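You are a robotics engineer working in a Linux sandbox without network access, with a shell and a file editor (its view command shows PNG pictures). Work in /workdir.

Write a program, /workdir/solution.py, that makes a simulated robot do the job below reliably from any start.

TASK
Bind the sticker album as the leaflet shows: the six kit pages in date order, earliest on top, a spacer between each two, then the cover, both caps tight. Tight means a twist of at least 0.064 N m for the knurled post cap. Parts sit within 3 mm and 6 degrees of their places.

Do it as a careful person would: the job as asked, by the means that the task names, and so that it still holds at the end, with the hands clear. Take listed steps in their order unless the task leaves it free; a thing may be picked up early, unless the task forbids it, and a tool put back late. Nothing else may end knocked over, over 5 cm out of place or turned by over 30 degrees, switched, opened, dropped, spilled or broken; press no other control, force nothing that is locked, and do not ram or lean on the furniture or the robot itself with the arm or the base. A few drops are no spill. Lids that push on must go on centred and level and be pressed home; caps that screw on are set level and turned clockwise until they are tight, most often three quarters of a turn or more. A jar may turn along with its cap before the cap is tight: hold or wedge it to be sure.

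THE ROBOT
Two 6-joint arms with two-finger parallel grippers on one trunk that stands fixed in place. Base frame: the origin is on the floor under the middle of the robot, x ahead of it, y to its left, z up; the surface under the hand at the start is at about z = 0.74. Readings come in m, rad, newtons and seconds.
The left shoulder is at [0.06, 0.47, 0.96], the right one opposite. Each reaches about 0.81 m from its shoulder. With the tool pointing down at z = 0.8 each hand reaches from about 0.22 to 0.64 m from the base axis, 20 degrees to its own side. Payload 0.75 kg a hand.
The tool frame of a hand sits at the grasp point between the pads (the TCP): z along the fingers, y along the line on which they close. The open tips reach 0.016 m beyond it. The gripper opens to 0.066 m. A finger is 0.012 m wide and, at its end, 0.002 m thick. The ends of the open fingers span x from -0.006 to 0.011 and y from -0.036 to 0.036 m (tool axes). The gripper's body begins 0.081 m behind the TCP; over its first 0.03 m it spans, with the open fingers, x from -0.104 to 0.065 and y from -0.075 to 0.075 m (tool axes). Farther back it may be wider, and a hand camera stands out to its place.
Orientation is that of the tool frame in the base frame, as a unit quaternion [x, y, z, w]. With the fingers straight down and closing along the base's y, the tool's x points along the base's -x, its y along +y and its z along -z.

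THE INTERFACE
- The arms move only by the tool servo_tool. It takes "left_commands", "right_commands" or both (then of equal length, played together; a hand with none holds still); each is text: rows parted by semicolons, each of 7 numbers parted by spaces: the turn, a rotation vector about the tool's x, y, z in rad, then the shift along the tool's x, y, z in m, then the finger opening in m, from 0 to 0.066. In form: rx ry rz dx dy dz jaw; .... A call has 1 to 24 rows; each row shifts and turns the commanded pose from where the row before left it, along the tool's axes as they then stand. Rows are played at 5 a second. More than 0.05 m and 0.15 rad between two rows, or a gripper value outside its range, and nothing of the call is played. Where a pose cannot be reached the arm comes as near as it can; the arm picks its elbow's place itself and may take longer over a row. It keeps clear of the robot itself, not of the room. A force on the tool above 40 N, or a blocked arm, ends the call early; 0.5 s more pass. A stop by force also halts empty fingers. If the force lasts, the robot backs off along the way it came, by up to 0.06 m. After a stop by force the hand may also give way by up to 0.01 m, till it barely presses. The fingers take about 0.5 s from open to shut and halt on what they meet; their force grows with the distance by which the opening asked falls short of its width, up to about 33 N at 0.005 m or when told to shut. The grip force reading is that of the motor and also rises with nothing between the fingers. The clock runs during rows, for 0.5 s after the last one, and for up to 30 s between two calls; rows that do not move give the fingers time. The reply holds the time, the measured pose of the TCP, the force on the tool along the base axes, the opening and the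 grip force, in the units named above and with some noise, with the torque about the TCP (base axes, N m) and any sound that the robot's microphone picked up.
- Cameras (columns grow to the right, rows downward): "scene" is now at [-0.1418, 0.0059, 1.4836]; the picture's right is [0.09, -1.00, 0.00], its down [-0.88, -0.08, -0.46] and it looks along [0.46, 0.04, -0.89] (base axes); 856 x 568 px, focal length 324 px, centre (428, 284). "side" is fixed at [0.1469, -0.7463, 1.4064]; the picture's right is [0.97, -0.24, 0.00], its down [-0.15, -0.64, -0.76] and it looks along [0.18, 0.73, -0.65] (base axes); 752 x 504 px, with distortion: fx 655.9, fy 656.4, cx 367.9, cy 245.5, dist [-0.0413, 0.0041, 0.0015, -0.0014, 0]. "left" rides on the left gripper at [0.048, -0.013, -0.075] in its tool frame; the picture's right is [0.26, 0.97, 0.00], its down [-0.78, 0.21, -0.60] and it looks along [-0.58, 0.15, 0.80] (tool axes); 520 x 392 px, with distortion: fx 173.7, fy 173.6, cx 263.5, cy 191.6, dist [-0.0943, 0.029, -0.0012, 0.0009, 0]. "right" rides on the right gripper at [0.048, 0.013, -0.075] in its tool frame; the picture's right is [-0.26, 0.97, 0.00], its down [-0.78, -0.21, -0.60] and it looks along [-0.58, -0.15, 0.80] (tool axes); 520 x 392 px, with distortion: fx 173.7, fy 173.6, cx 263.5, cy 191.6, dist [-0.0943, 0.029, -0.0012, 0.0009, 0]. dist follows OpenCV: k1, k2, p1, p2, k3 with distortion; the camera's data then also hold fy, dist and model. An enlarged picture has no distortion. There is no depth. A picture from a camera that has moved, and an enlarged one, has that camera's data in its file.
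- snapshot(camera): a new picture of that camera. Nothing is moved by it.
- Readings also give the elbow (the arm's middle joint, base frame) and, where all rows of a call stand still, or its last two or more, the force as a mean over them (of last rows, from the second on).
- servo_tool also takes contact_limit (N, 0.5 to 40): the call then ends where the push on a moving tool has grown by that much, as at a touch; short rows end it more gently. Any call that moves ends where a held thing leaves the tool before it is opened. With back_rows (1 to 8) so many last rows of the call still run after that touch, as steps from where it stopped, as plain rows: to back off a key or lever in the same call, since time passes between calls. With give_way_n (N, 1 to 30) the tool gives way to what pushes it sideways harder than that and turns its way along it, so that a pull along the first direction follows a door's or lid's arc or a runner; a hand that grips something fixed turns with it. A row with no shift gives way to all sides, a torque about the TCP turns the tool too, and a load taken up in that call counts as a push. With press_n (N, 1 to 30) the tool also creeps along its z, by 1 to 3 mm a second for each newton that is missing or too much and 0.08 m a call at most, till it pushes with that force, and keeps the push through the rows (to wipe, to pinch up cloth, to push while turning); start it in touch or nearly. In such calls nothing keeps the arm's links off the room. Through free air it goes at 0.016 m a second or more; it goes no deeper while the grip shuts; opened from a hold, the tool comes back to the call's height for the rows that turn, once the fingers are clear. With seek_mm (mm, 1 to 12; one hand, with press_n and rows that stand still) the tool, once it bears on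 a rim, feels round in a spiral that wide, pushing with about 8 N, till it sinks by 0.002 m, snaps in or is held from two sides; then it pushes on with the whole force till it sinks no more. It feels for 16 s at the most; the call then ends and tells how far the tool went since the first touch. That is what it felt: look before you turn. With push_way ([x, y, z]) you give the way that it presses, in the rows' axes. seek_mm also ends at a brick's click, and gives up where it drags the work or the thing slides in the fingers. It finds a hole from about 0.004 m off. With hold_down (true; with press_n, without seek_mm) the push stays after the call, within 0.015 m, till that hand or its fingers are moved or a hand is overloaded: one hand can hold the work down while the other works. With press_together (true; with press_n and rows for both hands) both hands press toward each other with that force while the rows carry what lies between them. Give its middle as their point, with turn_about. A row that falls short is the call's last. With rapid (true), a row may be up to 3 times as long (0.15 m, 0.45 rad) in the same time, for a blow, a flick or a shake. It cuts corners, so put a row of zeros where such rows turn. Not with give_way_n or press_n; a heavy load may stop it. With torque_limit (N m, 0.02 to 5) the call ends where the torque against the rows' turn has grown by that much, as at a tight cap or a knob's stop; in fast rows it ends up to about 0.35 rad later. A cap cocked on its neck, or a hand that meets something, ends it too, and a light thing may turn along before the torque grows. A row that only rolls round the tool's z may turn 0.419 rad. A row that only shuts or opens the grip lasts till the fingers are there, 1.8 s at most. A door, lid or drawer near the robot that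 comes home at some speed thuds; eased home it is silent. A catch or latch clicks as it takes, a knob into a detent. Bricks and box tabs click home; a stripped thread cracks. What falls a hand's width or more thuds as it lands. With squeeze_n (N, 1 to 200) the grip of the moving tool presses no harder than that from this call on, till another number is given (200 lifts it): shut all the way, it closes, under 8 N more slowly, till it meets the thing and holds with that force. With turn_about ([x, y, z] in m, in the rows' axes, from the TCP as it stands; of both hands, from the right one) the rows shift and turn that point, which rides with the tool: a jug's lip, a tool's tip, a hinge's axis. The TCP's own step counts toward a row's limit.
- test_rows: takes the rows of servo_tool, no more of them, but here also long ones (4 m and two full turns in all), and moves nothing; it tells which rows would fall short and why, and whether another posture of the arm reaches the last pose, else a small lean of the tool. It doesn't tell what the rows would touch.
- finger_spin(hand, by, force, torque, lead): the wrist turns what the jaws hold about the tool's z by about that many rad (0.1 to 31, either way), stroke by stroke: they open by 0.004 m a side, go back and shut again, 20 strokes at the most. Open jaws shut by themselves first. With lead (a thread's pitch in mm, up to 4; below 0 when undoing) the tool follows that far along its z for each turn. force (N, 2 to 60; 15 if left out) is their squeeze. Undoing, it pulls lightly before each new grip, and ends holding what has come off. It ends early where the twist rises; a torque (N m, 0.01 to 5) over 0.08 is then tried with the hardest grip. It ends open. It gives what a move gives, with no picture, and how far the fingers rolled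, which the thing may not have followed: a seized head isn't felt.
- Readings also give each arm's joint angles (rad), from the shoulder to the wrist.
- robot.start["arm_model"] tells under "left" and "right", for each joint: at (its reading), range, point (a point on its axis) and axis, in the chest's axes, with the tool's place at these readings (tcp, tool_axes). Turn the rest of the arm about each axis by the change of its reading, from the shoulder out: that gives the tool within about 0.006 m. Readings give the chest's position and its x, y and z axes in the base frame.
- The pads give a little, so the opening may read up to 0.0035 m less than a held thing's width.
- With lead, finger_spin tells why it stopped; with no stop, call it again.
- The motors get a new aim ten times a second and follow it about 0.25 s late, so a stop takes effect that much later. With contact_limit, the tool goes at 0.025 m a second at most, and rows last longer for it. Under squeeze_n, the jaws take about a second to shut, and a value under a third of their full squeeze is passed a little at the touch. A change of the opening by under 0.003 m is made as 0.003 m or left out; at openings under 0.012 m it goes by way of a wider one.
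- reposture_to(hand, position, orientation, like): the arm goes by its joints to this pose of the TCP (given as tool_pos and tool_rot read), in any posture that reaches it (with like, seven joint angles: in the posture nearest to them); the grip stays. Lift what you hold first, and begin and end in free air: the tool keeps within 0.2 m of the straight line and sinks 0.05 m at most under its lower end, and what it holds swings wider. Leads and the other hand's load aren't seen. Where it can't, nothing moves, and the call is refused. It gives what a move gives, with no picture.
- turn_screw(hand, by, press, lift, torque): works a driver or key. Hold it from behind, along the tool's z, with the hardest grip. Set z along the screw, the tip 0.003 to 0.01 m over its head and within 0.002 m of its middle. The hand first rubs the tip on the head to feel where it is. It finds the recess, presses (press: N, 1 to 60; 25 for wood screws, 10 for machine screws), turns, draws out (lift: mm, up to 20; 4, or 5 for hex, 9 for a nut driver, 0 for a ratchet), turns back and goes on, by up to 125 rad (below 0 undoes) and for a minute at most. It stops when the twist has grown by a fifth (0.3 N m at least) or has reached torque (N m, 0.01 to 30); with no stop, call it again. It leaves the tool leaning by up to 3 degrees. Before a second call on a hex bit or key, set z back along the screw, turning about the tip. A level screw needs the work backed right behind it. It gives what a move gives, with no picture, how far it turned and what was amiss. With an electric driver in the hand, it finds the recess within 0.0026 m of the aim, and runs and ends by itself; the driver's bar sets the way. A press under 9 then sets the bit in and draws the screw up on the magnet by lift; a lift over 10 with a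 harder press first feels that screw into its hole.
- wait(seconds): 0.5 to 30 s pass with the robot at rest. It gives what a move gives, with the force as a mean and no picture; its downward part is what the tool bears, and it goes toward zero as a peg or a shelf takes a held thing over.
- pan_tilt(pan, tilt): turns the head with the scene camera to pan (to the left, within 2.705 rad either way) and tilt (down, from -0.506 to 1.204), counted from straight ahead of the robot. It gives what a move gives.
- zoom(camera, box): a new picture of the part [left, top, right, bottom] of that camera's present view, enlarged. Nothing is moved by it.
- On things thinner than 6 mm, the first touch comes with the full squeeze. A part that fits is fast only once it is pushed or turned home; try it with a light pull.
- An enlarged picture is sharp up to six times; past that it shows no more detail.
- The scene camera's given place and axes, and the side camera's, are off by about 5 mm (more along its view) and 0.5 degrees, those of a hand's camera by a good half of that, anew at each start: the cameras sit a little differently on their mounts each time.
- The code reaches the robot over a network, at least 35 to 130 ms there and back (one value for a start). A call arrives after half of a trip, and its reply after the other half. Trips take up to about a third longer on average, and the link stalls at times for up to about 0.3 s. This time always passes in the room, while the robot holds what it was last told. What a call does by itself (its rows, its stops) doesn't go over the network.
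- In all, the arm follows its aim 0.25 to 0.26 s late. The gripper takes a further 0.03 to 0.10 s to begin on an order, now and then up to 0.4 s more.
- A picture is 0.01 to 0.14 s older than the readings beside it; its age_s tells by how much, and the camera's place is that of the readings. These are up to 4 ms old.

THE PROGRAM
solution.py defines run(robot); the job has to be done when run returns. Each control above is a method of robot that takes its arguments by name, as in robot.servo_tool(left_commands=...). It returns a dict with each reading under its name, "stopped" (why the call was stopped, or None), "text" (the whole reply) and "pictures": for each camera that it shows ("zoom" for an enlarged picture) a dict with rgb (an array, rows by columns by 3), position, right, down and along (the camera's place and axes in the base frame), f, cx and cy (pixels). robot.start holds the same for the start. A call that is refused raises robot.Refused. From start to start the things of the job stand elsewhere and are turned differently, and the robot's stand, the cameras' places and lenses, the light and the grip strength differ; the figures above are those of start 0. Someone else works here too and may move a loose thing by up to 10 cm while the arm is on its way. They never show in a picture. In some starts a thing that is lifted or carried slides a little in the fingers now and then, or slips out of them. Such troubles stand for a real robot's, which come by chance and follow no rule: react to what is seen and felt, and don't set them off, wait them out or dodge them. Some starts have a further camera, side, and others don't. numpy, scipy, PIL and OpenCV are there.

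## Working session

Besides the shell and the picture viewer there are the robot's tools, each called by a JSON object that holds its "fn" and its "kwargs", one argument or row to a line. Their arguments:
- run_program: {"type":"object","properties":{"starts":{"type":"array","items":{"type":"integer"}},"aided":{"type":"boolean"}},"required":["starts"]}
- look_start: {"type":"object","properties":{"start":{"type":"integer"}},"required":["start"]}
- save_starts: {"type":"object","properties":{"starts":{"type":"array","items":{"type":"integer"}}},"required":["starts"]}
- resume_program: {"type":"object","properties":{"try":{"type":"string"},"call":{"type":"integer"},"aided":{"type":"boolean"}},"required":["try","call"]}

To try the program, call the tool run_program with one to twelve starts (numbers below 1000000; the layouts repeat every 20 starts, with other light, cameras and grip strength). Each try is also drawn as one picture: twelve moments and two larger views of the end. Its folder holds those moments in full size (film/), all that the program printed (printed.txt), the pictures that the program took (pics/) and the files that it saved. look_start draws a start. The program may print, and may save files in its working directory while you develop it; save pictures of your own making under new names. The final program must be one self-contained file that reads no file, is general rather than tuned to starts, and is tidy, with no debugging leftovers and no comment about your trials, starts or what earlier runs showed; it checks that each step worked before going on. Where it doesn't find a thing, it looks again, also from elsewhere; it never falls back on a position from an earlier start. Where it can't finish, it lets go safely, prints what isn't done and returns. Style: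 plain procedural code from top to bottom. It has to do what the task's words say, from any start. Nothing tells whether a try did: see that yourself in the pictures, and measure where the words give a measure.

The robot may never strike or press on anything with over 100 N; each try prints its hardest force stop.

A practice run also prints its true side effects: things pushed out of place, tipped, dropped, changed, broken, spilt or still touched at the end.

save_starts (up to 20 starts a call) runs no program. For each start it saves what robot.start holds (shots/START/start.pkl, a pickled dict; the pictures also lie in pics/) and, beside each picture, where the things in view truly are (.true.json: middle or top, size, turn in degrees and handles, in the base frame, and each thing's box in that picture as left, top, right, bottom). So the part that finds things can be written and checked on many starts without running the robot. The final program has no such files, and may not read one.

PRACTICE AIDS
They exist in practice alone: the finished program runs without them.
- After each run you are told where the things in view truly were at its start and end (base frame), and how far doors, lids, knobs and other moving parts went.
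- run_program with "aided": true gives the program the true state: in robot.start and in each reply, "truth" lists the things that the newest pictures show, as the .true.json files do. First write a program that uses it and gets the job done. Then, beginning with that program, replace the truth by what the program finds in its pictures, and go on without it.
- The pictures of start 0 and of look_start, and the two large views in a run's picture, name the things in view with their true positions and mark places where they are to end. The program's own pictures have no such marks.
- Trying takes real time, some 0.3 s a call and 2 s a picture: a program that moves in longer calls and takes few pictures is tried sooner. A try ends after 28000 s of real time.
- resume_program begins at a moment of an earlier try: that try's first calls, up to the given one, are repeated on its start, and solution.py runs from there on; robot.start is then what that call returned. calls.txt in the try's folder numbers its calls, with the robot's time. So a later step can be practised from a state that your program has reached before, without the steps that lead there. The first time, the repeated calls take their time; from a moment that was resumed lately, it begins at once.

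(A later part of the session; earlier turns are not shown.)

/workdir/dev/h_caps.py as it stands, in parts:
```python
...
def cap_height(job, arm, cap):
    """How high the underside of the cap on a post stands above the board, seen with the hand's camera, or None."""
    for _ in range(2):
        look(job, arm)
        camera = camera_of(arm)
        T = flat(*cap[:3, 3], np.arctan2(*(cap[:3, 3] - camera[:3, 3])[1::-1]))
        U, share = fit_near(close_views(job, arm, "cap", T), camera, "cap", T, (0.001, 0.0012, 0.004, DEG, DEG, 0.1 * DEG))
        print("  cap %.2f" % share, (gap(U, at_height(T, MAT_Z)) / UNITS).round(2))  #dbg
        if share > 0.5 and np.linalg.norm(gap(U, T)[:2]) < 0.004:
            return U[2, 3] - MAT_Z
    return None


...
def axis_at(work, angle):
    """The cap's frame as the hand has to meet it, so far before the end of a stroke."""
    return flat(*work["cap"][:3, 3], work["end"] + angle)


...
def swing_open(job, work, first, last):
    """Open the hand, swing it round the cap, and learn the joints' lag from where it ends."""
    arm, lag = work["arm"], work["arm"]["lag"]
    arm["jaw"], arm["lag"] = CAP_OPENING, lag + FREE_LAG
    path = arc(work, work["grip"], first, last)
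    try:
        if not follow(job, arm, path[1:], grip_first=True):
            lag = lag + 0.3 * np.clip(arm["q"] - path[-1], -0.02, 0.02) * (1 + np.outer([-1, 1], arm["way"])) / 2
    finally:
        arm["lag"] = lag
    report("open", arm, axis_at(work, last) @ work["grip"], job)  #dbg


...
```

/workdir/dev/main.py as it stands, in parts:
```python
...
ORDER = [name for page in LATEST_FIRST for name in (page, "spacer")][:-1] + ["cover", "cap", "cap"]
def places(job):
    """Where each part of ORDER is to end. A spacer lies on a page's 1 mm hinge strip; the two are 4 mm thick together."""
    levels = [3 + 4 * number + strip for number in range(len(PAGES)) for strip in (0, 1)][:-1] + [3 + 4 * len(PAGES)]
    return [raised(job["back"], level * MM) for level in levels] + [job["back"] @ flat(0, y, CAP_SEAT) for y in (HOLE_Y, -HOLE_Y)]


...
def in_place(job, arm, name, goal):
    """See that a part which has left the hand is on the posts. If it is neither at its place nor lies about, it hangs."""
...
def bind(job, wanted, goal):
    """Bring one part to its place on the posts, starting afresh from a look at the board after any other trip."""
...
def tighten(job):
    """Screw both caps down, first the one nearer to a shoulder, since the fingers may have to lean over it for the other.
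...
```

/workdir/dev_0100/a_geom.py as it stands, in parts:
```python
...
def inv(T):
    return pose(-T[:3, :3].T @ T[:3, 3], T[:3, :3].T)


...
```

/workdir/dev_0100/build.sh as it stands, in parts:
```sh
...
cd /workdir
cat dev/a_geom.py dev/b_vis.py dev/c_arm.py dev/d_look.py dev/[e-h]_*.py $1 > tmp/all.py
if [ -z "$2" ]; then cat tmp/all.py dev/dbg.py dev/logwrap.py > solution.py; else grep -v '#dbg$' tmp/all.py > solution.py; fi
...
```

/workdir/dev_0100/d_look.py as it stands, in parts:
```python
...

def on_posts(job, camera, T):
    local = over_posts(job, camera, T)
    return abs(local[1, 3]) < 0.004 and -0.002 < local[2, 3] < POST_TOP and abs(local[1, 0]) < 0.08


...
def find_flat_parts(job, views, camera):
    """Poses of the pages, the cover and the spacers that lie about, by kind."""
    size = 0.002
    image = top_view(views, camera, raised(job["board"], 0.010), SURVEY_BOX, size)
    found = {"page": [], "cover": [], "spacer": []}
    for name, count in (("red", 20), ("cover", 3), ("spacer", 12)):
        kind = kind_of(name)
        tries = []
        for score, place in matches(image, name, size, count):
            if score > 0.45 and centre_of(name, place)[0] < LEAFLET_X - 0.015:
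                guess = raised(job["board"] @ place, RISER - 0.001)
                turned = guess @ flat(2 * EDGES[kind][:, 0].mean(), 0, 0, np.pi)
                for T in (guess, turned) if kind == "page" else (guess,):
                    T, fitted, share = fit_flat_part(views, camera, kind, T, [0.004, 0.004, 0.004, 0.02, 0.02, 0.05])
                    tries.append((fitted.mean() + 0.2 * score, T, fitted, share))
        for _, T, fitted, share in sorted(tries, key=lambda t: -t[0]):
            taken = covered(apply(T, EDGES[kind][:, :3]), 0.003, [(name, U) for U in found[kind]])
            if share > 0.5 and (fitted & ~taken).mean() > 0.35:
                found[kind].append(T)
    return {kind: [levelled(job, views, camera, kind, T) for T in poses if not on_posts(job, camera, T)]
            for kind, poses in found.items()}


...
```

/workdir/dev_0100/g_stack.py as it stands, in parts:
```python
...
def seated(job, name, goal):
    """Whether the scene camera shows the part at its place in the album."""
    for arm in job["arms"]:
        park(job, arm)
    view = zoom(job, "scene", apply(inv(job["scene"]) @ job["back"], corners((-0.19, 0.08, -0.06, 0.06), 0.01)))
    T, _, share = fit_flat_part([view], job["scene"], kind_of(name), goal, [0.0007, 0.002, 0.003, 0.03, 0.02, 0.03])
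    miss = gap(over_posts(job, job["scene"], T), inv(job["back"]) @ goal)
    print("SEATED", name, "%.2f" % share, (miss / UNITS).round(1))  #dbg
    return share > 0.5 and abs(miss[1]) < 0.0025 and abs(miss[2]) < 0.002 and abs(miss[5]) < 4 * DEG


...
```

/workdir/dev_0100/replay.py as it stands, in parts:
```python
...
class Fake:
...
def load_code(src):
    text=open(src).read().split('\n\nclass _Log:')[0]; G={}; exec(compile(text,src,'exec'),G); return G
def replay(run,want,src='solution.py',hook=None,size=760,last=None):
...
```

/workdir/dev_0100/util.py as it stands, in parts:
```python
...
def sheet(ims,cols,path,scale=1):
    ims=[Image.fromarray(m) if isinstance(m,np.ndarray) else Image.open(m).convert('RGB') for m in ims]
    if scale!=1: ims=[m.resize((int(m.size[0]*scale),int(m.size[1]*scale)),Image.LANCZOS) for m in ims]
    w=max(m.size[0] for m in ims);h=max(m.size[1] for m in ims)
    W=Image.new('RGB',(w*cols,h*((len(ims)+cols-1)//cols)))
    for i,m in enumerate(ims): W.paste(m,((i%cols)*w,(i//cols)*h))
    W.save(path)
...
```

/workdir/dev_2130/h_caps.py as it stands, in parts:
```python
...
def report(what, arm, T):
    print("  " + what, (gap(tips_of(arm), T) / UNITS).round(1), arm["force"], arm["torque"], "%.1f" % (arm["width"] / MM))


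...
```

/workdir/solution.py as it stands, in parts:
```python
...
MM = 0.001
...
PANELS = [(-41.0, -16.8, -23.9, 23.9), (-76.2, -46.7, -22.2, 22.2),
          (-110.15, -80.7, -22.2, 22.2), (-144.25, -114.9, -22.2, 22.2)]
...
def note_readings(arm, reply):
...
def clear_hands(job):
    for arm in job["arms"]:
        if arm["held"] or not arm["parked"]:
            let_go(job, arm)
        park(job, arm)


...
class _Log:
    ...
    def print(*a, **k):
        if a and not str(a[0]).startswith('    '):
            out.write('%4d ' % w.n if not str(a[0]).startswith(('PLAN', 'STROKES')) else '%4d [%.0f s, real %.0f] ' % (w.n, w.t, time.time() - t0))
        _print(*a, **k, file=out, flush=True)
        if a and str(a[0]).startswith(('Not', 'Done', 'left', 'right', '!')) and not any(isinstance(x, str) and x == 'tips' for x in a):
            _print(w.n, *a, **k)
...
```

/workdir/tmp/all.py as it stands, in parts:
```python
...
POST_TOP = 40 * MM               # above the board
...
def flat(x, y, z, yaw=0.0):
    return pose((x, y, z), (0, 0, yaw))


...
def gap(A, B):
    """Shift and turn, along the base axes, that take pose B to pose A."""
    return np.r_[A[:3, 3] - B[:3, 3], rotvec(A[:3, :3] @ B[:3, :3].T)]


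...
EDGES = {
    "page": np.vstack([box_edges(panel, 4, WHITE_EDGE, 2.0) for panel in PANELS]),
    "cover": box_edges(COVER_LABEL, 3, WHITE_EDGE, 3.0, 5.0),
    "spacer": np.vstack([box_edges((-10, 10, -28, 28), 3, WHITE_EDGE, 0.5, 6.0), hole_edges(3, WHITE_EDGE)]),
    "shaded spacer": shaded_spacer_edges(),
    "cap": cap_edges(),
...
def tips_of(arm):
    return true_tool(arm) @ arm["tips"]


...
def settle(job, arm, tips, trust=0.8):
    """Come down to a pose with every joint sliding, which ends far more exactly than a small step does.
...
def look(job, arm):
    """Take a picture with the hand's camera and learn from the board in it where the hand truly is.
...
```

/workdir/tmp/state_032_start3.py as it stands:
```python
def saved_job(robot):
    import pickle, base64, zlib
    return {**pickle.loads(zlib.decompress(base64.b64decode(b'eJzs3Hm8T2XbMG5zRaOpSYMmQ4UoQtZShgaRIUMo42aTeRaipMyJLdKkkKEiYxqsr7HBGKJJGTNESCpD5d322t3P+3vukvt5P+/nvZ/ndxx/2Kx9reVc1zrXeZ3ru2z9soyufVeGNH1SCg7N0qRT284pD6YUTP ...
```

```bash
cd /workdir; grep -h SEATED runs/03[0347]_start*/debug.txt | awk '{print $3,$4}' | sort | awk '{a[$1]=a[$1]" "$2} END{for(k in a)print k,a[k]}'; for r in 037_start58 037_start23 034_start34 034_start38; do echo == $r; python dev/sum.py $r | cut -c1-170; done
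```

```text
orange  0.96 0.98 0.98 1.00 1.00 1.00
spacer  0.15 0.36 0.70 0.82 0.82 0.82 0.82 0.82 0.82 0.85 0.85 0.85 0.85 0.85 0.85 0.85 0.88 0.88 0.88 0.88 0.88 0.88 0.88 0.88 0.88 0.90 0.90 0.90 0.90 0.90 0.90 0.90
purple  0.98 1.00 1.00 1.00 1.00 1.00
brown  0.96 1.00 1.00 1.00 1.00 1.00 1.00
red  0.96 1.00 1.00 1.00 1.00
cover  1.00 1.00 1.00 1.00 1.00
green  1.00 1.00 1.00 1.00 1.00 1.00
blue  0.43 0.94 1.00 1.00 1.00 1.00 1.00
== 037_start58
== 037_start58

 16 [13/ 26] green left cost 4.7 x -115 pitch 24 -> -1 -1 d 571 : o o l l T 1.00 [ 0. 0.2 0.2 -0. 0.1 -0.1]
 52 [61/ 93] spacer 1 right cost 27.2 x 0 pitch 9 (([-0.1 , -0.21, 0.01]), -21) : o
 82 [94/ 158] spacer 0 left cost 19.2 x -3 pitch 48 -> -21 -1 d 586 : o l l l l l T 0.82 [ 0. 0. 0.3 0. -0. -0.2]
 129 [152/ 259] purple right cost 13.9 x -70 pitch 12 (([-0.04, -0.13, 0. ]), -1) : o o
 160 [188/ 317] purple left cost 2.5 x -85 pitch 27 -> -1 -1 d 572 : o l T 0.98 [ 0. 0.1 0.5 -0.2 0.1 0.2]
 187 [228/ 378] spacer 0 right cost 25.1 x 0 pitch 9 (([-0.1 , -0.21, 0.01]), -21) : o o
 222 [263/ 450] spacer 0 left cost 17.0 x -3 pitch 48 -> -21 -1 d 585 : o l l l l T 0.88 [-0. -0.2 0.3 -0.1 -0.3 0.7]
 264 [317/ 540] orange left cost 2.3 x -85 pitch 27 -> -1 -1 d 573 : o l l l T 0.98 [ 0. 0.1 0.5 -0. 0.1 0. ]
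 297 [355/ 601] spacer 1 left cost 25.0 x 0 pitch 9 (([-0.1 , 0.12, 0.01]), 29) : o o
 332 [390/ 676] spacer 0 left cost 16.7 x -3 pitch 48 -> 29 -1 d 585 : o o l l l l l T 0.82 [ 0. 0. 0.7 0.5 -0.1 0.6]
 382 [450/ 784] brown left cost 4.2 x -115 pitch 18 -> -1 -1 d 575 : o l l l T 1.00 [ 0. 0.1 0.4 0. 0.1 -0.2]
 416 [488/ 848] spacer 1 left cost 25.5 x 0 pitch 6 (([-0.1 , 0.12, 0.01]), 29) : o o
 451 [524/ 919] spacer 0 left cost 17.3 x -3 pitch 48 -> 29 -1 d 586 : o o l l l T 0.15 [ 0. -0.5 1.4 0.7 -0.6 -0.3] 0.85 [ 0. 0.1 0.4 0.7 0.2 -0.9]
 517 [608/ 1044] blue right cost 14.0 x -70 pitch 9 (([-0.04, -0.13, 0. ]), -1) : o
 544 [640/ 1100] blue left cost 2.7 x -85 pitch 30 -> -0 -1 d 567 : o o l l l T 0.43 [ 0. 0.8 -1.7 0.2 0.8 0.2] !!  585 Trying again: the blue lies out of reach !!  587 T
== 037_start23
== 037_start23

 16 [12/ 26] green left cost 0.3 x -70 pitch 9 -> -0 -0 d 562 : o l l l l T 1.00 [ 0. 0.1 -0.5 -0.4 -0.2 0.1]
 54 [62/ 100] spacer 3 left cost 13.2 x 0 pitch 3 (([-0.09, -0.11, 0. ]), -90) : o o
 89 [102/ 171] spacer 0 left cost 1.8 x 0 pitch 27 -> -90 -0 d 568 : o l l l T 0.88 [ 0. 0.6 -0.8 0. -0.3 0.2]
 128 [151/ 260] purple right cost 1.8 x -85 pitch 24 -> -0 -0 d 568 : o l l T 1.00 [ 0. 0.7 -0.4 -0. -0.2 0.2]
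 158 [186/ 315] spacer 2 left cost 13.2 x 0 pitch 6 (([-0.09, -0.13, 0. ]), -90) : o o
 193 [224/ 393] spacer 0 left cost 1.7 x 0 pitch 27 -> -90 -0 d 568 : o l l T 0.70 [ 0. 0.2 1. -0.6 -3. -0.6]
 229 [272/ 485] orange left cost 0.4 x -70 pitch 12 -> -0 -0 d 558 : o l l T 1.00 [ 0. 0.7 -0.7 0. -0.3 0.2]
 260 [306/ 544] spacer 2 left cost 13.4 x 0 pitch 0 (([-0.09, -0.11, 0. ]), -90) : o o
 295 [344/ 617] spacer 2 left cost 1.8 x 0 pitch 27 -> -90 -0 d 568 : o l T T l T 0.82 [ 0. -0.2 0.3 0.3 -0. 0.3]
 344 [401/ 744] brown left cost 0.3 x -70 pitch 9 -> -0 -0 d 565 : o l T l l T 0.96 [ 0. 0.8 0.2 -0.1 -0.2 0.3]
 385 [445/ 825] spacer 1 right cost 13.7 x 0 pitch 3 (([-0.05, -0.13, 0. ]), 0) : o
 415 [477/ 895] spacer 0 left cost 2.1 x 0 pitch 27 -> -0 -0 d 568 : o o l l T 0.90 [ 0. 0.1 0.7 -0.1 -0.1 -0. ]
 457 [528/ 983] blue right cost 5.1 x -115 pitch 21 -> -0 -0 d 574 : o l l l l l T 1.00 [ 0. 0.7 0.1 -0. -0.2 0.3]
 496 [571/ 1053] spacer 1 right cost 13.8 x 0 pitch 3 (([-0.05, -0.14, 0. ]), 0) : o o
 531 [606/ 1122] spacer 0 left cost 2.1 x 0 pitch 27 -> -0 -0 d 568 : o o l l l l T 0.82 [ 0. 0.2 -0.2 0.3 -0.3 0.5]
 579 [664/ 1225] red left cost 0.3 x -70 pitch 12 -> -0 -0 d 558 : o l l T 0.96 [ 0. 0.3 0.5 -0.1 -0.3 0.1]
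 609 [697/ 1277] cover right cost 3.5 x -80 pitch 33 -> 0 -0 d 572 : o l T 1.00 [ 0. 0.4 0.1 -0.4 0.2 0.1]
 643 [729/ 1327] cap 1 left cost 1.5 x 2 pitch 18 -> -90 -45 d 558 : o l l l l l T cap 0.97 [-0.19 -0.23 34.63 0.25
 695 [776/ 1429] cap 0 left cost 3.3 x 2 pitch 21 -> -90 -45 d 573 : o o l l l l l T cap 0.89 [-0.18 -0.37 35.28 0.11
 751 [824/ 1521] STROKES left pitch 28 from 10 to -95 worst 0.4 : 3.71:0. 3.42:-0.01 3.12:0. 2.83:0.01 2.54:0.02 2.25:0.01 1.96:-0.03 1.67:0.01 1.38:0. 1.08:0.01 0.79:0.0
== 034_start34
== 034_start34

 16 [13/ 27] green left cost 3.9 x -115 pitch 18 -> -0 -0 d 575 : o o l l l l l T 1.00 [ 0. 0.8 -0.1 0. -0. 0.4]
 60 [69/ 110] spacer 4 right cost 27.8 x 0 pitch 9 (([-0.1 , -0.3 , 0.01]), -60) : o o
 95 [108/ 193] spacer 0 right cost 10.7 x -3 pitch 45 -> -59 -0 d 578 : o o l l l T 0.85 [ 0. 0.3 -0.7 0.1 -0. 0.4]
 139 [161/ 297] purple right cost 1.7 x -85 pitch 24 -> -0 -0 d 570 : o LOOK0.30@150 l l T 1.00 [ 0. -0.1 0.1 0. 0. 0.3]
 170 [196/ 358] spacer 1 right cost 20.1 x 0 pitch 9 (([-0.1 , -0.3 , 0.01]), -60) : o o
 205 [233/ 446] spacer 0 right cost 10.5 x -3 pitch 45 -> -60 -0 d 578 : o l l l l l GRIP0.64@250 T 0.90 [ 0. -0. 0.4 0. -0.8 0.2]
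 254 [292/ 570] orange left cost 3.9 x -100 pitch 30 -> -0 -0 d 574 : o o l l l l T T 1.00 [0. 0.4 0.3 0. 0. 0.2]
 299 [339/ 662] spacer 1 left cost 23.1 x 0 pitch 9 (([-0.1 , 0.12, 0.01]), 50) : o o
 334 [376/ 751] spacer 0 right cost 14.2 x 0 pitch 45 -> 50 -0 d 581 : o o LOOK0.29@350 l l l l T 0.88 [ 0. 0.8 0.4 -0.3 -0.1 -0.4]
 387 [441/ 888] brown left cost 10.0 x -115 pitch 24 -> -0 -0 d 578 : o o l l T 1.00 [ 0. 0.2 -0.1 -0. -0. -0.2]
 421 [481/ 958] spacer 2 left cost 22.4 x 0 pitch 6 (([-0.1 , 0.12, 0.01]), 50) : o o
 456 [517/ 1040] spacer 0 right cost 13.3 x -3 pitch 42 -> 50 -0 d 583 : o l l l l l T 0.85 [ 0. 0.3 -0.1 -0. -0. -0.2]
 503 [575/ 1150] blue right cost 2.3 x -100 pitch 18 -> -0 -0 d 573 : o !!  515 right arm stopped: stopped in row 1 (right hand): the held thing left the tool; the comman
 523 [594/ 1203] blue right cost 6.3 x -100 pitch 18 -> -1 -0 d 573 : o o l T 1.00 [ 0. 0.3 0.2 0.1 -0. -0.1]
 554 [644/ 1276] spacer 0 left cost 22.2 x 0 pitch 9 (([-0.1 , 0.12, 0.01]), 50) : o o
 589 [679/ 1353] spacer 0 right cost 13.4 x -3 pitch 42 -> 49 -0 d 583 : o l T T 0.85 [ 0. 0.3 0.2 -0.2 0. -0.4]
 627 [728/ 1447] red left cost 4.7 x -115 pitch 27 -> -0 -0 d 573 : o l l l l l T T 1.00 [ 0. 0.1 -0.1 0.1 -0.1 -0.1]
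 672 [776/ 1550] cover right cost 2.0 x -80 pitch 24 -> -0 -0 d 572 : o o l l l l l T 1.00 [ 0. -0.1 -0.2 0. 0.5 0.1]
 724 [824/ 1647] cap 0 left cost 3.7 x 3 pitch 36 -> -15 -45 d 568 : LYING0.19
 735 [838/ 1680] cap 1 left cost 3.8 x 3 pitch 36 -> 0 -45 d 568 : o o l l l T cap 0.89 [-0.46 0.09 35.23 0.2
 781 [887/ 1755] cap 0 right cost 3.8 x 3 pitch 30 -> 0 45 d 566 : o o l T cap 1.00 [ 0.36 0.38 35.1
 821 [928/ 1832] STROKES left pitch 44 from -10 to -75 worst 1.3 : 3.82:0. 3.64:0. 3.46:0.03 3.28:0.02 3.10:-0.03 2.92:-0.01 2.74:0.04 2.56:0.01 2.37:-0.03 2.19:-0.01 2.0
 950 [1126/ 2984] STROKES right pitch 40 from 80 to 5 worst 0.6 : 3.79:0. 3.58:-0.01 3.38:0. 3.17:0. 2.96:0.03 2.75:-0.04 2.54:-0.04 2.33:0. 2.12:-0.04 1.92:0.03 1.71:-0.
== 034_start38
== 034_start38

 16 [13/ 28] green left cost 4.8 x -115 pitch 21 -> 0 0 d 577 : o o l T 1.00 [ 0. -0.2 -0.1 0.1 0. -0. ]
 49 [58/ 96] spacer 3 left cost 29.4 x 0 pitch 9 (([-0.1 , 0.12, 0.01]), 30) : o o
 84 [94/ 174] spacer 0 left cost 19.8 x -3 pitch 48 -> 30 0 d 587 : o o l l l T T 0.90 [ 0. -0.5 -0.3 0. 0. -0. ]
 133 [151/ 288] purple right cost 14.0 x -70 pitch 12 (([-0.04, -0.13, 0. ]), 0) : o o
 164 [188/ 356] purple left cost 2.6 x -85 pitch 27 -> -0 0 d 573 : o l l l T 1.00 [ 0. -0.2 0.5 -0. -0. -0.3]
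 199 [234/ 439] spacer 3 left cost 27.6 x 0 pitch 6 (([-0.1 , 0.12, 0.01]), 30) : o o
 234 [270/ 519] spacer 0 left cost 19.4 x -3 pitch 48 -> 30 0 d 587 : o o l T T 0.90 [ 0. -0.5 0.3 0.1 0.2 -0.2]
 276 [320/ 622] orange left cost 2.4 x -85 pitch 27 -> 0 0 d 574 : o l l T 1.00 [ 0. -0.2 -0.2 -0.2 -0. -0.3]
 306 [354/ 685] spacer 3 left cost 27.2 x 0 pitch 9 (([-0.1 , 0.12, 0.01]), 30) : o
 337 [386/ 761] spacer 0 left cost 18.9 x -3 pitch 48 -> 30 0 d 587 : o o l l T 0.88 [ 0. 0.5 0.1 -0.2 0.1 -0.2]
 378 [437/ 863] brown left cost 4.3 x -115 pitch 18 -> 0 0 d 575 : o !!  390 left arm stopped: stopped in row 5 (left hand): the held thing left the tool; the commanded p
 397 [455/ 925] brown left cost 8.5 x -115 pitch 18 -> 1 0 d 575 : o l l T 1.00 [ 0. -0.1 0.2 0. -0.1 0.1]
 427 [508/ 997] spacer 0 right cost 27.1 x 0 pitch 9 (([-0.1 , -0.21, 0.01]), -20) : o
 457 [540/ 1073] spacer 0 left cost 19.0 x -3 pitch 48 -> -20 0 d 587 : o l l T 0.88 [-0. -0.2 0.4 0.3 0.1 -0.3]
 495 [590/ 1168] blue right cost 14.0 x -70 pitch 9 (([-0.04, -0.13, 0. ]), 0) : o
 521 [621/ 1228] blue left cost 2.7 x -85 pitch 30 -> -0 0 d 567 : o l l T 1.00 [ 0. -0.4 0.5 -0.2 0. -0.3]
 552 [665/ 1300] spacer 0 right cost 26.5 x 0 pitch 9 (([-0.1 , -0.21, 0.01]), -20) : o
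 582 [696/ 1374] spacer 0 left cost 18.6 x -3 pitch 48 -> -20 0 d 587 : o l l T 0.90 [ 0. -0.6 0. 0. -0.4 -0.1]
 619 [745/ 1475] red left cost 2.5 x -100 pitch 24 -> 0 0 d 571 : o l l l l T 1.00 [ 0. -0.1 0.2 -0.1 -0.1 -0.1]
 657 [787/ 1551] cover right cost 16.2 x -80 pitch 27 (([-0.05, -0.13, 0. ]), 0) : o o
 693 [824/ 1635] cover left cost 2.9 x -80 pitch 30 -> -0 0 d 570 : o l T 1.00 [ 0. -0.2 -0.5 -0.1 0.5 -0.6]
 726 [864/ 1706] cap 0 left cost 4.2 x 3 pitch 39 -> 0 -30 d 565 : o o l l l l T cap 0.86 [ 0.39 -0.44 35.47
 780 [912/ 1778] cap 1 left cost 6.4 x 4 pitch 45 -> 15 -45 d 572 : o l l l l T cap 0.84 [ 0.19 -0.49 36.03
 827 [955/ 1852] STROKES left pitch 44 from -5 to -65 worst 1.3 : 3.83:0. 3.67:0.01 3.50:0.01 3.33:-0.01 3.17:0. 3.00:-0.06 2.83:-0.02 2.67:-0.02 2.50:-0.02 2.33:-0.06 2.
 965 [1162/ 3367] STROKES left pitch 48 from -15 to -60 worst 2.4 : 3.88:0. 3.75:-0.01 3.62:0. 3.50:0.01 3.37:-0.02 3.25:-0. 3.12:-0.01 3.00:0. 2.87:-0.06 2.75:-0.02 2.62
```

```bash
cd /workdir; cp -r dev dev_0200; python - <<'E'
import re
def sub(f,a,b):
    s=open(f).read(); assert s.count(a)==1,(f,a,s.count(a)); open(f,'w').write(s.replace(a,b))
sub('dev/d_look.py','''def on_posts(job, camera, T):
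    local = over_posts(job, camera, T)
    return abs(local[1, 3]) < 0.004 and -0.002 < local[2, 3] < POST_TOP and abs(local[1, 0]) < 0.08
''','''def turned_round(kind, T):
    return T @ flat(2 * EDGES[kind][:, 0].mean(), 0, 0, np.pi)


def on_posts(job, camera, kind, T):
    """Whether a part is on the posts. One that hangs there at a slant may have been fitted the wrong way round."""
    return any(abs(local[1, 3]) < 0.004 and -0.002 < local[2, 3] < POST_TOP and abs(local[1, 0]) < 0.08
               for local in (over_posts(job, camera, U) for U in (T, turned_round(kind, T))))
''')
sub('dev/d_look.py','''                turned = guess @ flat(2 * EDGES[kind][:, 0].mean(), 0, 0, np.pi)
                for T in (guess, turned) if kind == "page" else (guess,):''','''                for T in (guess, turned_round(kind, guess)) if kind == "page" else (guess,):''')
sub('dev/d_look.py','not on_posts(job, camera, T)]','not on_posts(job, camera, kind, T)]')
sub('dev/g_stack.py','return share > 0.5 and abs(miss[1])','return share > 0.6 and abs(miss[1])')
sub('dev/h_caps.py','''np.clip(arm["q"] - path[-1], -0.02, 0.02) * (1 + np.outer([-1, 1], arm["way"])) / 2''','''np.clip(arm["q"] - path[-1], -0.02, 0.02) * (np.outer([-1, 1], path[-1] - path[-2]) > 0.01)''')
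sub('dev/h_caps.py','''    """Open the hand, swing it round the cap, and learn the joints' lag from where it ends."""''','''    """Open the hand, swing it round the cap, and learn the lag of the joints that were still sliding at the end."""''')
sub('dev/h_caps.py','''            look(job, arm)
        twists.append(''','''            look(job, arm)
        ready = axis_at(work, angle) @ work["grip"]
        if np.linalg.norm(gap(tips_of(arm), ready)[:3]) > 0.003:
            settle(job, arm, ready, 0.3)
            report("resettled", arm, ready, job)  #dbg
        twists.append(''')
E
grep -n on_posts dev/*.py | grep -v "^dev/exp"; cat dev/state.py; ls dev; cat dev/build.sh; cat dev/exp18.py
```

```text
dev/d_look.py:148:def on_posts(job, camera, kind, T):
dev/d_look.py:197:    return {kind: [levelled(job, views, camera, kind, T) for T in poses if not on_posts(job, camera, kind, T)]
"""state.py RUN [call]: replay a run with its own code, write the job as it was when call+1 was asked for to tmp/state_RUN.py"""
import sys,pickle,base64,zlib,io,contextlib; sys.path.insert(0,'/workdir/dev'); import replay
run=sys.argv[1]; last=int(sys.argv[2]) if len(sys.argv)>2 else 10**9
G=replay.load_code(f'runs/{run}/solution.py'); F=replay.Fake(run); F.L=[e for e in F.L if e[0]<=last]
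keep={}
park=G['park']
def p(job,arm): keep['job']=job; return park(job,arm)
G['park']=p; G['print']=lambda *a,**k:None
send=G['send']
def s(job,arm,aims,**o):
    if F.i>=len(F.L): raise replay.End()
    return send(job,arm,aims,**o)
G['send']=s
try: G['run'](F)
except replay.End: pass
job=dict(keep['job']); job.pop('robot')
import numpy as np
job['wide']={k:{**v,'rgb':np.zeros(v['rgb'].shape,np.uint8)} for k,v in job['wide'].items()}
print(F.i,len(F.L),list(job['parts']),list(job['bound']))
open(f'tmp/state_{run}.py','w').write('\n\ndef saved_job(robot):\n    import pickle, base64, zlib\n    return {**pickle.loads(zlib.decompress(base64.b64decode(%r))), "robot": robot}\n'%base64.b64encode(zlib.compress(pickle.dumps(job))))
a_geom.py
an1.py
an10.py
an11.py
an12.py
an13.py
an14.py
an15.py
an16.py
an17.py
an18.py
an19.py
an2.py
an20.py
an3.py
an4.py
an5.py
an6.py
an7.py
an8.py
an9.py
b_vis.py
build.sh
c_arm.py
cap_plan_test.py
capyaw.py
cmp_fits.py
collect_fits.py
d_look.py
dbg.py
e_hand.py
exp1.py
exp10.py
exp11.py
exp12.py
exp13.py
exp14.py
exp15.py
exp16.py
exp17.py
exp18.py
exp2.py
exp3.py
exp4.py
exp5.py
exp6.py
exp7.py
exp8.py
exp9.py
f_plan.py
fit0.py
g_stack.py
h_caps.py
kin.py
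lagtrace.py
logwrap.py
main.py
moved.py
o1.py
o2.py
pic.py
plan_test.py
relook.py
replay.py
resurvey.py
slide.py
state.py
sum.py
sum2.py
tr.py
util.py
#!/bin/bash
# usage: build.sh main_file [nolog]
cd /workdir
cat dev/a_geom.py dev/b_vis.py dev/c_arm.py dev/d_look.py dev/[e-h]_*.py $1 > tmp/all.py
if [ -z "$2" ]; then cat tmp/all.py dev/dbg.py dev/logwrap.py > solution.py; else grep -v '#dbg$' tmp/all.py > solution.py; fi
python3 -m py_compile solution.py && wc -l solution.py


_stroke = stroke


def stroke(job, work, *args):
    if len(work["twists"]) >= 10:
        raise Unfinished("enough")
    return _stroke(job, work, *args)


def run(robot):
    job = {"robot": robot, "arms": [make_arm(robot.start, name) for name in ("left", "right")],
           "bound": {}, "parts": {}, "risers": [], "wide": {}}
    for arm in job["arms"]:
        park(job, arm)
        find_fingertips(job, arm)
    views = find_board(job)
    job["parts"] = find_parts(job, views, job["scene"])
    seat = places(job)[-1 if job["board"][1, 3] > 0 else -2]
    bind(job, "cap", seat)
    job["bound"]["spacer fake"] = places(job)[-3] @ flat(-0.5, 0, 0)
    try:
        screw_down(job, seat)
    except Unfinished:
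        pass
    clear_hands(job)
```

```bash
cd /workdir; time python dev/state.py 037_start58 580; cat > dev/exp19.py <<'E'


def run(robot):
    job = saved_job(robot)
    for arm in job["arms"]:
        note_readings(arm, robot.start)
        arm["parked"] = True
    todo = list(zip(ORDER, places(job)))[len(job["bound"]):]
    name, goal = todo[0]
    try:
        assert in_place(job, job["arms"][0], name, goal)
        job["bound"][name] = goal
        for name, goal in todo[1:]:
            bind(job, name, goal)
        tighten(job)
        print("Done: the album is bound.")
    except (Unfinished, Setback, robot.Refused) as trouble:
        print("Stopped:", trouble)
        print("Not done")
    clear_hands(job)
E
cat dev/main.py tmp/state_037_start58.py dev/exp19.py > tmp/m.py; dev/build.sh tmp/m.py
cat > tmp/t.py <<'E'
import sys; sys.path.insert(0,'/workdir/dev'); import replay
G=replay.load_code('solution.py'); F=replay.Fake('037_start58'); F.i=580; 
job=G['saved_job'](F)
print(list(job['bound']), list(job['parts']), [a['parked'] for a in job['arms']], [a['held'] for a in job['arms']])
for a in job['arms']: a['parked']=True
print(G['seated'](job,'blue',G['places'](job)[8]))
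G['survey'](job)
E
python tmp/t.py
```

```text
580 580 ['cover', 'spacer 0', 'red', 'cap 0', 'cap 1'] ['green', 'spacer bound 1', 'purple', 'spacer bound 3', 'orange', 'spacer bound 5', 'brown', 'spacer bound 7']
1707 solution.py
['green', 'spacer bound 1', 'purple', 'spacer bound 3', 'orange', 'spacer bound 5', 'brown', 'spacer bound 7'] ['cover', 'spacer 0', 'red', 'cap 0', 'cap 1'] [True, True] [None, None]
SEATED blue 0.43 [ 0.   0.8 -1.7  0.2  0.8  0.2]
False
cap score 0.6245353
cap score 0.6156134
  parts cover [ 129. -132.    8.] [ 0.  0. -0.]; spacer 0 [-100.  210.    8.] [   0.    0. -180.]; red [129. 132.   8.] [-0.  0. -0.]; blue [-57. -43.  11.] [ -6.  -0. 180.]; cap 0 [-104.  -79.    0.] [0. 0. 0.]; cap 1 [-104.   -9.    0.] [0. 0. 0.]
real	2m33.703s
user	2m34.044s
sys	0m1.712s
```

```bash
cd /workdir; cat >> tmp/t.py <<'E'
import numpy as np
T=job['parts']['blue']; U=G['turned_round']('page',T)
print(G['OUTLINE'], G['EDGES']['page'][:,0].mean(), G['POST_TOP'])
for X in (T,U):
    print((np.linalg.inv(job['back'])@X).round(3), G['over_posts'](job,job['scene'],X).round(3))
E
python tmp/t.py | tail -18; sed -n 1,70p dev/b_vis.py; sed -n '/^# ---/,$p' dev/a_geom.py | head -60
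```

```text
cap score 0.6245353
cap score 0.6156134
  parts cover [ 129. -132.    8.] [ 0.  0. -0.]; spacer 0 [-100.  210.    8.] [   0.    0. -180.]; red [129. 132.   8.] [-0.  0. -0.]; blue [-57. -43.  11.] [ -6.  -0. 180.]; cap 0 [-104.  -79.    0.] [0. 0. 0.]; cap 1 [-104.   -9.    0.] [0. 0. 0.]
{'page': (-167, 11, -28, 28, 4), 'cover': (-155, 11, -29, 29, 3), 'spacer': (-10, 10, -28, 28, 3), 'back': (-169, 11, -29, 29, 3), 'cap': (-8, 8, -8, 8, 14)} -0.08068703703703706 0.04
[[-1.   -0.   -0.07 -0.19]
 [ 0.   -1.   -0.    0.  ]
 [-0.07 -0.    1.    0.01]
 [ 0.    0.    0.    1.  ]] [[-1.   -0.   -0.07  0.  ]
 [ 0.   -1.   -0.    0.01]
 [-0.07 -0.    1.   -0.23]
 [ 0.    0.    0.    1.  ]]
[[ 1.    0.   -0.07 -0.03]
 [-0.    1.   -0.    0.  ]
 [ 0.07  0.    1.    0.02]
 [ 0.    0.    0.    1.  ]] [[ 1.    0.   -0.07 -0.  ]
 [-0.    1.   -0.    0.  ]
 [ 0.07  0.    1.   -0.  ]
 [ 0.    0.    0.    1.  ]]


# ---------------------------------------------------------------- what the parts look like
# An edge is a row of: middle (3), half its length (3), the way across it (3), its sort.
# Brightness falls along the way across a white or wooden edge; a grid line is a bright ridge.

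WHITE_EDGE, WOOD_EDGE, GRID_LINE, ANY_EDGE = range(4)


def box_edges(box, z, sort, corner=0.0, piece=11.0):
    x0, x1, y0, y1 = box
    rows = []
    for axis, low, high, sides in ((0, x0, x1, (y0, y1)), (1, y0, y1, (x0, x1))):
        ends = np.linspace(low + corner, high - corner, max(1, round((high - low) / piece)) + 1)
        for a, b in zip(ends, ends[1:]):
            for side, way in zip(sides, (-1, 1)):
                row = np.zeros(10)
                row[[axis, 1 - axis, 2, 3 + axis]] = np.array([(a + b) / 2, side, z, 0.45 * (b - a)]) * MM
                row[7 - axis], row[9] = way, sort
                rows.append(row)
    return np.array(rows)


def ring_edges(y, z, radius, sort, angles):
    return np.array([np.r_[np.array([radius * c, y + radius * s, z, -0.7 * s, 0.7 * c, 0]) * MM, -c, -s, 0, sort]
                     for c, s in zip(np.cos(np.radians(angles)), np.sin(np.radians(angles)))])


def hole_edges(z, sort, angles=range(0, 360, 45)):
    return np.vstack([ring_edges(y / MM, z, 2.97, sort, angles) for y in (-HOLE_Y, HOLE_Y)])


def shaded_spacer_edges():
    """A spacer in the hand's shadow, seen from its -x side: top, near lower edge, and the holes' far lower rims."""
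    lower = box_edges((-10, 10, -28, 28), 0, ANY_EDGE, 0.5, 8.0)
    return np.vstack([box_edges((-10, 10, -28, 28), 3, ANY_EDGE, 0.5, 8.0), lower[lower[:, 6] < 0],
                      hole_edges(3, ANY_EDGE, range(0, 360, 30)), hole_edges(0, ANY_EDGE, (-25, 0, 25))])


def cap_edges():
    """A cap seen from its -x side: the upper rim and the near part of the lower rim."""
    return np.vstack([ring_edges(0, 12, 7.95, ANY_EDGE, range(0, 360, 15)), ring_edges(0, 0, 7.95, ANY_EDGE, range(120, 241, 10))])


def grid_edges():
    along_y = [[x, y, 0, 0, 0.0075, 0, 1, 0, 0, GRID_LINE]
               for x in np.linspace(-0.14, 0.14, 15) for y in np.linspace(-0.33, 0.33, 34)]
    along_x = [[x, y, 0, 0.0075, 0, 0, 0, 1, 0, GRID_LINE]
               for x in np.linspace(-0.13, 0.13, 14) for y in np.linspace(-0.34, 0.34, 35)]
    return np.array(along_y + along_x)


def moved_edges(T, edges):
    R = T[:3, :3].T
    return np.hstack([apply(T, edges[:, :3]), edges[:, 3:6] @ R, edges[:, 6:9] @ R, edges[:, 9:]])


EDGES = {
    "page": np.vstack([box_edges(panel, 4, WHITE_EDGE, 2.0) for panel in PANELS]),
    "cover": box_edges(COVER_LABEL, 3, WHITE_EDGE, 3.0, 5.0),
    "spacer": np.vstack([box_edges((-10, 10, -28, 28), 3, WHITE_EDGE, 0.5, 6.0), hole_edges(3, WHITE_EDGE)]),
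    "shaded spacer": shaded_spacer_edges(),
    "cap": cap_edges(),
    "board": np.vstack([grid_edges()] + [moved_edges(flat(*JIG_ON_MAT, 0), box_edges(stop, 2.5, WOOD_EDGE, 0.5, 12.0))
                                         for stop in STOPS]),
}
OUTLINE = {"page": (-167, 11, -28, 28, 4), "cover": (-155, 11, -29, 29, 3), "spacer": (-10, 10, -28, 28, 3),
           "back": (-169, 11, -29, 29, 3), "cap": (-8, 8, -8, 8, 14)}


# ---------------------------------------------------------------- poses

def rot(vector):
    return Rotation.from_rotvec(vector).as_matrix()


def rotvec(matrix):
    return Rotation.from_matrix(matrix[:3, :3]).as_rotvec()


def pose(position=(0, 0, 0), turn=(0, 0, 0)):
    T = np.eye(4)
    T[:3, :3] = rot(turn) if np.ndim(turn) == 1 else turn
    T[:3, 3] = position
    return T


def flat(x, y, z, yaw=0.0):
    return pose((x, y, z), (0, 0, yaw))


def inv(T):
    return pose(-T[:3, :3].T @ T[:3, 3], T[:3, :3].T)


def apply(T, points):
    return np.asarray(points, float) @ T[:3, :3].T + T[:3, 3]


def yaw_of(T):
    return np.arctan2(T[1, 0], T[0, 0])


def tilt_of(T):
    return np.arccos(np.clip(T[2, 2], -1, 1))


def gap(A, B):
    """Shift and turn, along the base axes, that take pose B to pose A."""
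    return np.r_[A[:3, 3] - B[:3, 3], rotvec(A[:3, :3] @ B[:3, :3].T)]


def nudged(T, step):
    return pose(T[:3, 3] + step[:3], rot(step[3:]) @ T[:3, :3])


def wrap(angle):
    return (angle + np.pi) % (2 * np.pi) - np.pi


class Unfinished(Exception):
    """The job can't be carried on."""


class Setback(Exception):
    """A step went wrong and has to be tried again."""
```

```bash
cd /workdir; sed -n 1,45p dev/a_geom.py; cat dev/resurvey.py; cat dev/moved.py | head -30
```

```text
"""Bind the sticker album: pages and spacers onto the posts, then the cover, then both caps.

Poses are 4 x 4 matrices in the base frame, lengths are in metres. The frame of a flat part
lies on its underside, midway between its two holes, with x toward the hinge end.
"""
import cv2
import numpy as np
from scipy.ndimage import gaussian_filter1d
from scipy.optimize import linear_sum_assignment, nnls
from scipy.spatial.transform import Rotation

MM = 0.001
DEG = np.pi / 180

# The kit: each page's date (month, day), colour and the place of its index tab.
PAGES = {
    "red": ((8, 29), (190, 55, 52), 23.3 * MM),
    "blue": ((9, 5), (50, 92, 185), 14.0 * MM),
    "brown": ((9, 26), (115, 75, 45), 4.6 * MM),
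    "orange": ((10, 17), (230, 128, 42), -4.6 * MM),
    "purple": ((10, 24), (122, 72, 165), -14.0 * MM),
    "green": ((12, 5), (72, 150, 70), -23.3 * MM),
}
WHITE, BLACK, MAT, WOOD, YELLOW = (230, 226, 220), (60, 58, 60), (68, 86, 114), (195, 165, 115), (235, 190, 50)
PANELS = [(-41.0, -16.8, -23.9, 23.9), (-76.2, -46.7, -22.2, 22.2),
          (-110.15, -80.7, -22.2, 22.2), (-144.25, -114.9, -22.2, 22.2)]
COVER_LABEL = (-50.1, -23.85, -23.05, 23.05)
FLOWERS = [(-70.5, 14.5, 9.0, 4.0), (-87.5, -12.5, 13.0, 6.5), (-122.5, 8.0, 19.5, 9.5)]
STOPS = [(-161, -137, 29.5, 35.9), (-161, -137, -35.9, -29.5), (-21, 3, 29.5, 35.9), (-21, 3, -35.9, -29.5),
         (-177.3, -169.6, -20, 20), (11.4, 18.4, -20, 20)]
MAT_Z = 0.749                    # top of the board
MAT_HALF = (0.160, 0.360)
JIG_ON_MAT = (0.129, -0.044)     # where the stops put the middle between the posts
LEAFLET_X = 0.190                # the leaflet's foot, from the middle of the mat
HOLE_Y = 19 * MM
POST_TOP = 40 * MM               # above the board
RISER = 8 * MM
CAP_RADIUS, CAP_HEIGHT = 8 * MM, 13.5 * MM


# ---------------------------------------------------------------- poses

def rot(vector):
    return Rotation.from_rotvec(vector).as_matrix()

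"""resurvey.py RUN...: rerun each logged survey with the current code and list differences"""
import sys,io,contextlib,copy; sys.path.insert(0,'/workdir/dev'); import replay,numpy as np
N=replay.load_code('solution.py'); o=sys.stdout
for run in sys.argv[1:]:
    k=[0]
    def hook(G):
        f=G['find_flat_parts']
        def g(job,views):
            r=f(job,views); s=N['find_flat_parts'](job,views); k[0]+=1
            for kind in r:
                a=[T[:3,3] for T in r[kind]]; b=[T[:3,3] for T in s[kind]]
                gone=[p.round(3) for p in a if min([np.linalg.norm(p-q) for q in b],default=1)>0.001]
                new=[p.round(3) for p in b if min([np.linalg.norm(p-q) for q in a],default=1)>0.001]
                if gone or new: print(run,views[0]['num'],kind,'gone',gone,'new',new,file=o)
            return r
        G['find_flat_parts']=g
    with contextlib.redirect_stdout(io.StringIO()): replay.replay(run,[],f'runs/{run}/solution.py',hook)
    print(run,k,'surveys')
"""moved.py RUN...: things on the table whose true place jumped (aided runs)"""
import pickle,sys,numpy as np
for run in sys.argv[1:]:
    st,L=pickle.load(open('/workdir/runs/%s/log.pkl'%run,'rb'))
    seen=[(x['name'],np.array(x['centre'])) for x in (st.get('truth') or []) if 'centre' in x]
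    if not seen: print(run,'no truth'); continue
    out=[]
    for n,name,kw,r in L:
        for x in (r.get('truth') or []):
            if 'centre' not in x: continue
            c=np.array(x['centre'])
            if c[2]<0.766 and not any(nm==x['name'] and np.linalg.norm(c-d)<0.012 for nm,d in seen):
                out.append((n,x['name'][:18],x['centre'],x.get('yaw'),x.get('tilt'))); seen.append((x['name'],c))
    print(run,str(out).replace("'","")[:900])
```

```bash
cd /workdir; python - <<'E'
def sub(f,a,b):
    s=open(f).read(); assert s.count(a)==1,(f,a,s.count(a)); open(f,'w').write(s.replace(a,b))
sub('dev/d_look.py','''    return T @ flat(2 * EDGES[kind][:, 0].mean(), 0, 0, np.pi)
''','''    """The pose in which a part looks much the same the other way round: for a page, turned about its middle sheet."""
    return T @ flat(sum(PANELS[2][:2]) * MM * (kind == "page"), 0, 0, np.pi)
''')
E
cat dev/main.py tmp/state_037_start58.py dev/exp19.py > tmp/m.py; dev/build.sh tmp/m.py
python tmp/t.py 2>&1 | grep parts | head -2
cat > tmp/t2.py <<'E'
import sys; sys.path.insert(0,'/workdir/dev'); import replay
G=replay.load_code('solution.py')
for run in sys.argv[1:]:
    F=replay.Fake(run)
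    job = {"robot": F, "arms": [G['make_arm'](F.start, name) for name in ("left", "right")], "bound": {}, "parts": {}, "risers": [], "wide": {}}
    out=[]
    G['print']=lambda *a,**k: out.append(' '.join(map(str,a)))
    for arm in job["arms"]:
        G['park'](job, arm); G['find_fingertips'](job, arm)
    views=G['find_board'](job); P=G['find_parts'](job,views,job['scene'])
    print(run,len(P),[ (n[:2],*((G['inv'](job['board'])@T)[:3,3]*1000).round().astype(int).tolist(),round(G['yaw_of'](T)*57.3)) for n,T in P.items() if n in G['PAGES']])
E
python tmp/t2.py 037_start58 037_start23 036_start35 034_start34 030_start30 | tr -d "'"
```

```text
1708 solution.py
  parts cover [ 129. -132.    8.] [ 0.  0. -0.]; spacer 0 [-100.  210.    8.] [   0.    0. -180.]; red [129. 132.   8.] [-0.  0. -0.]; cap 0 [-104.  -79.    0.] [0. 0. 0.]; cap 1 [-104.   -9.    0.] [0. 0. 0.]
    T=job['parts']['blue']; U=G['turned_round']('page',T)
037_start58 14 [(or, 129, 44, 8, -1), (bl, 129, -308, 8, -1), (re, 129, 132, 8, -1), (pu, 129, -220, 8, -1), (br, 129, 308, 8, -1), (gr, 129, 220, 8, -1)]
037_start23 14 [(re, 129, 132, 8, 0), (bl, 129, -308, 8, 0), (gr, 129, 220, 8, 0), (br, 129, 308, 8, 0), (pu, 129, -220, 8, 0), (or, 129, 44, 8, 0)]
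036_start35 14 [(or, 129, 44, 8, 0), (re, 129, 132, 8, 0), (br, 129, 308, 8, 0), (gr, 129, 220, 8, 0), (bl, 129, -308, 8, 0), (pu, 129, -220, 8, 0)]
034_start34 14 [(or, 129, 44, 8, 0), (re, 129, 132, 8, 0), (bl, 129, -308, 8, 0), (br, 129, 308, 8, 0), (gr, 129, 220, 8, 0), (pu, 129, -220, 8, 0)]
030_start30 14 [(or, 129, 44, 8, 0), (re, 129, 132, 8, 0), (br, 129, 308, 8, 0), (bl, 129, -308, 8, 0), (gr, 129, 220, 8, 0), (pu, 129, -220, 8, 0)]
```

{"fn": "resume_program", "kwargs": {
  "try": "037_start58",
  "call": 580,
  "aided": true
}}

```text
start 58: the program ran to its end; ended at 1497 s after 696 calls; force stops 0; side effects: none; picture: runs/038_start58/film.png
truly, at the start (base frame, m): green winter kit page middle [0.541, 0.3, 0.759], turned -90.0 degrees; spacer strip middle [0.39, 0.38, 0.758], turned -90.0 degrees; purple moon kit page middle [0.541, -0.14, 0.759], turned -90.0 degrees; spacer strip middle [0.39, 0.29, 0.758], turned -90.0 degrees; orange pumpkin kit page middle [0.541, 0.124, 0.759], turned -90.0 degrees; spacer strip middle [0.39, 0.2, 0.758], turned -90.0 degrees; brown acorn kit page middle [0.541, 0.388, 0.759], turned -90.0 degrees; spacer strip middle [0.39, -0.13, 0.758], turned -90.0 degrees; blue school kit page middle [0.541, -0.228, 0.759], turned -90.0 degrees; spacer strip middle [0.39, -0.22, 0.758], turned -90.0 degrees; red apple kit page middle [0.541, 0.212, 0.759], turned -90.0 degrees; album front cover middle [0.547, -0.052, 0.757], turned -90.0 degrees; knurled post cap middle [0.385, 0.071, 0.756], turned 90.0 degrees; knurled post cap middle [0.385, 0.001, 0.756], turned 90.0 degrees; album board middle [0.49, 0.08, 0.748], turned -90.0 degrees; album back cover middle [0.54, 0.036, 0.769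], turned -90.0 degrees
truly, at the end (base frame, m): green winter kit page middle [0.539, 0.035, 0.754], turned -90.0 degrees; spacer strip middle [0.617, 0.036, 0.767], turned -92.0 degrees; purple moon kit page middle [0.54, 0.034, 0.758], turned -89.0 degrees; spacer strip middle [0.617, 0.036, 0.771], turned -91.0 degrees; orange pumpkin kit page middle [0.54, 0.034, 0.762], turned -89.0 degrees; spacer strip middle [0.618, 0.035, 0.763], turned -89.0 degrees; brown acorn kit page middle [0.539, 0.038, 0.766], turned -92.0 degrees; spacer strip middle [0.617, 0.035, 0.754], turned -90.0 degrees; blue school kit page middle [0.539, 0.037, 0.77], turned -90.0 degrees; spacer strip middle [0.618, 0.035, 0.759], turned -89.0 degrees; red apple kit page middle [0.539, 0.037, 0.775], turned -90.0 degrees; album front cover middle [0.545, 0.037, 0.777], turned -90.0 degrees; knurled post cap middle [0.618, 0.017, 0.788], turned 30.0 degrees; knurled post cap middle [0.618, 0.055, 0.788], turned 56.0 degrees
693 Done: the album is bound.
```

```bash
cd /workdir; ls runs | tail -3; grep -E "SEATED|pressed|PLAN|STROKES|Trying|resettled|tight|END|stopped" runs/038_start58/debug.txt | cut -c1-200; grep -E " stroke " runs/038_start58/debug.txt | awk 'NR%4==0' | cut -c1-120
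```

```text
037_start23
037_start58
038_start58
   1 SEATED blue 0.43 [ 0.   0.8 -1.7  0.2  0.8  0.2]
  14   pressed [-0.7 -0.4 11.6  0.   0.1 -0. ] [-4.7  5.7  1.2]
  15   pressed [-0.6 -0.6  6.6 -0.   0.4  0.1] [-6.5  7.7  2.6]
  16   pressed [-1.2  1.7  2.   0.4  0.5  0.2] [ 1.  -1.2  1.3]
  17   pressed [-0.5  1.3  0.5  0.2  0.2  0.3] [-4.7  6.   3.6]
  18   pressed [ 0.8 -0.8  0.4 -0.1 -0.4 -0.3] [ 3.5 -4.3  6.4]
  21 SEATED blue 1.00 [ 0.   0.3  0.7  0.   0.1 -0.1]
  21 [718 s, real 68] PLAN spacer 0 left cost 25.4 x 0 pitch 9 (array([-0.1 ,  0.12,  0.01]), 29)
  51 [749 s, real 138] PLAN spacer 0 left cost 17.2 x -3 pitch 48 direct yaws 29 -1 d 586
  92 SEATED spacer 0.88 [0.  0.1 0.5 0.1 0.2 0.1]
  92 [799 s, real 236] PLAN red left cost 2.5 x -100 pitch 24 direct yaws -1 -1 d 571
 129 SEATED red 0.98 [ 0.  -0.5  0.2 -0.1  0.  -0. ]
 129 [839 s, real 301] PLAN cover right cost 16.3 x -80 pitch 27 (array([-0.05, -0.13,  0.  ]), -1)
 159 [872 s, real 374] PLAN cover left cost 2.9 x -80 pitch 30 direct yaws -1 -1 d 570
 197 SEATED cover 1.00 [ 0.  -1.2  0.4 -0.1  0.5 -0.7]
 197 [915 s, real 449] PLAN cap 1 left cost 4.3 x 3 pitch 39 direct yaws 0 -30 d 565
 263 [973 s, real 576] PLAN cap 0 left cost 6.3 x 4 pitch 45 direct yaws 15 -45 d 571
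 308 [1012 s, real 670] STROKES left pitch 44 from -5 to -70 worst 1.8
 455   resettled [-0.9 -0.2  4.   0.1 -0.4  0.1] [-1.  1.  1.] 0.00  a 539,36,769 y-90 t0 o 489,80,748 y-90 t0
 458 A cap is tight: the twist has grown by 0.157 N m.
 462 [1220 s, real 2103] STROKES left pitch 48 from -20 to -60 worst 1.5
 689 A cap is tight: the twist has grown by 0.093 N m.
END sim 1497 real 4522
 343 stroke 3.28 turns left [-0.05 -0.01  0.  ] [-0.11 -0.64]
 365 stroke 2.56 turns left [ 0.02  0.02 -0.03] [-0.61 -0.97]
 387 stroke 1.83 turns left [-0.01 -0.07 -0.03] [-0.54 -0.84]
 409 stroke 1.11 turns left [ 0.02 -0.01  0.  ] [-0.55 -0.75]
 431 stroke 0.39 turns left [ 0.03 -0.04  0.03] [-0.44 -0.43]
 451 stroke -0.12 turns left [0.03 0.14 0.18] [-0.76 -0.65]
 491 stroke 3.67 turns left [-0.01  0.    0.  ] [0.32 0.58]
 513 stroke 3.22 turns left [-0.02  0.02 -0.01] [0.53 0.16]
 535 stroke 2.78 turns left [0.01 0.01 0.02] [0.08 1.  ]
 557 stroke 2.33 turns left [-0.06 -0.02 -0.03] [-0.25  0.09]
 579 stroke 1.89 turns left [-0.02 -0.03 -0.03] [ 0.19 -0.07]
 601 stroke 1.44 turns left [-0.01 -0.01 -0.02] [ 0.6  -0.32]
 623 stroke 1.00 turns left [-0.04  0.01 -0.03] [-0.26  0.85]
 645 stroke 0.56 turns left [-0.01 -0.03  0.  ] [ 0.44 -0.43]
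 667 stroke 0.11 turns left [ 0.02 -0.01 -0.03] [ 0.42 -0.25]
 689 stroke -0.22 turns left [0.07 0.11 0.1 ] [-0.7   0.31]
```

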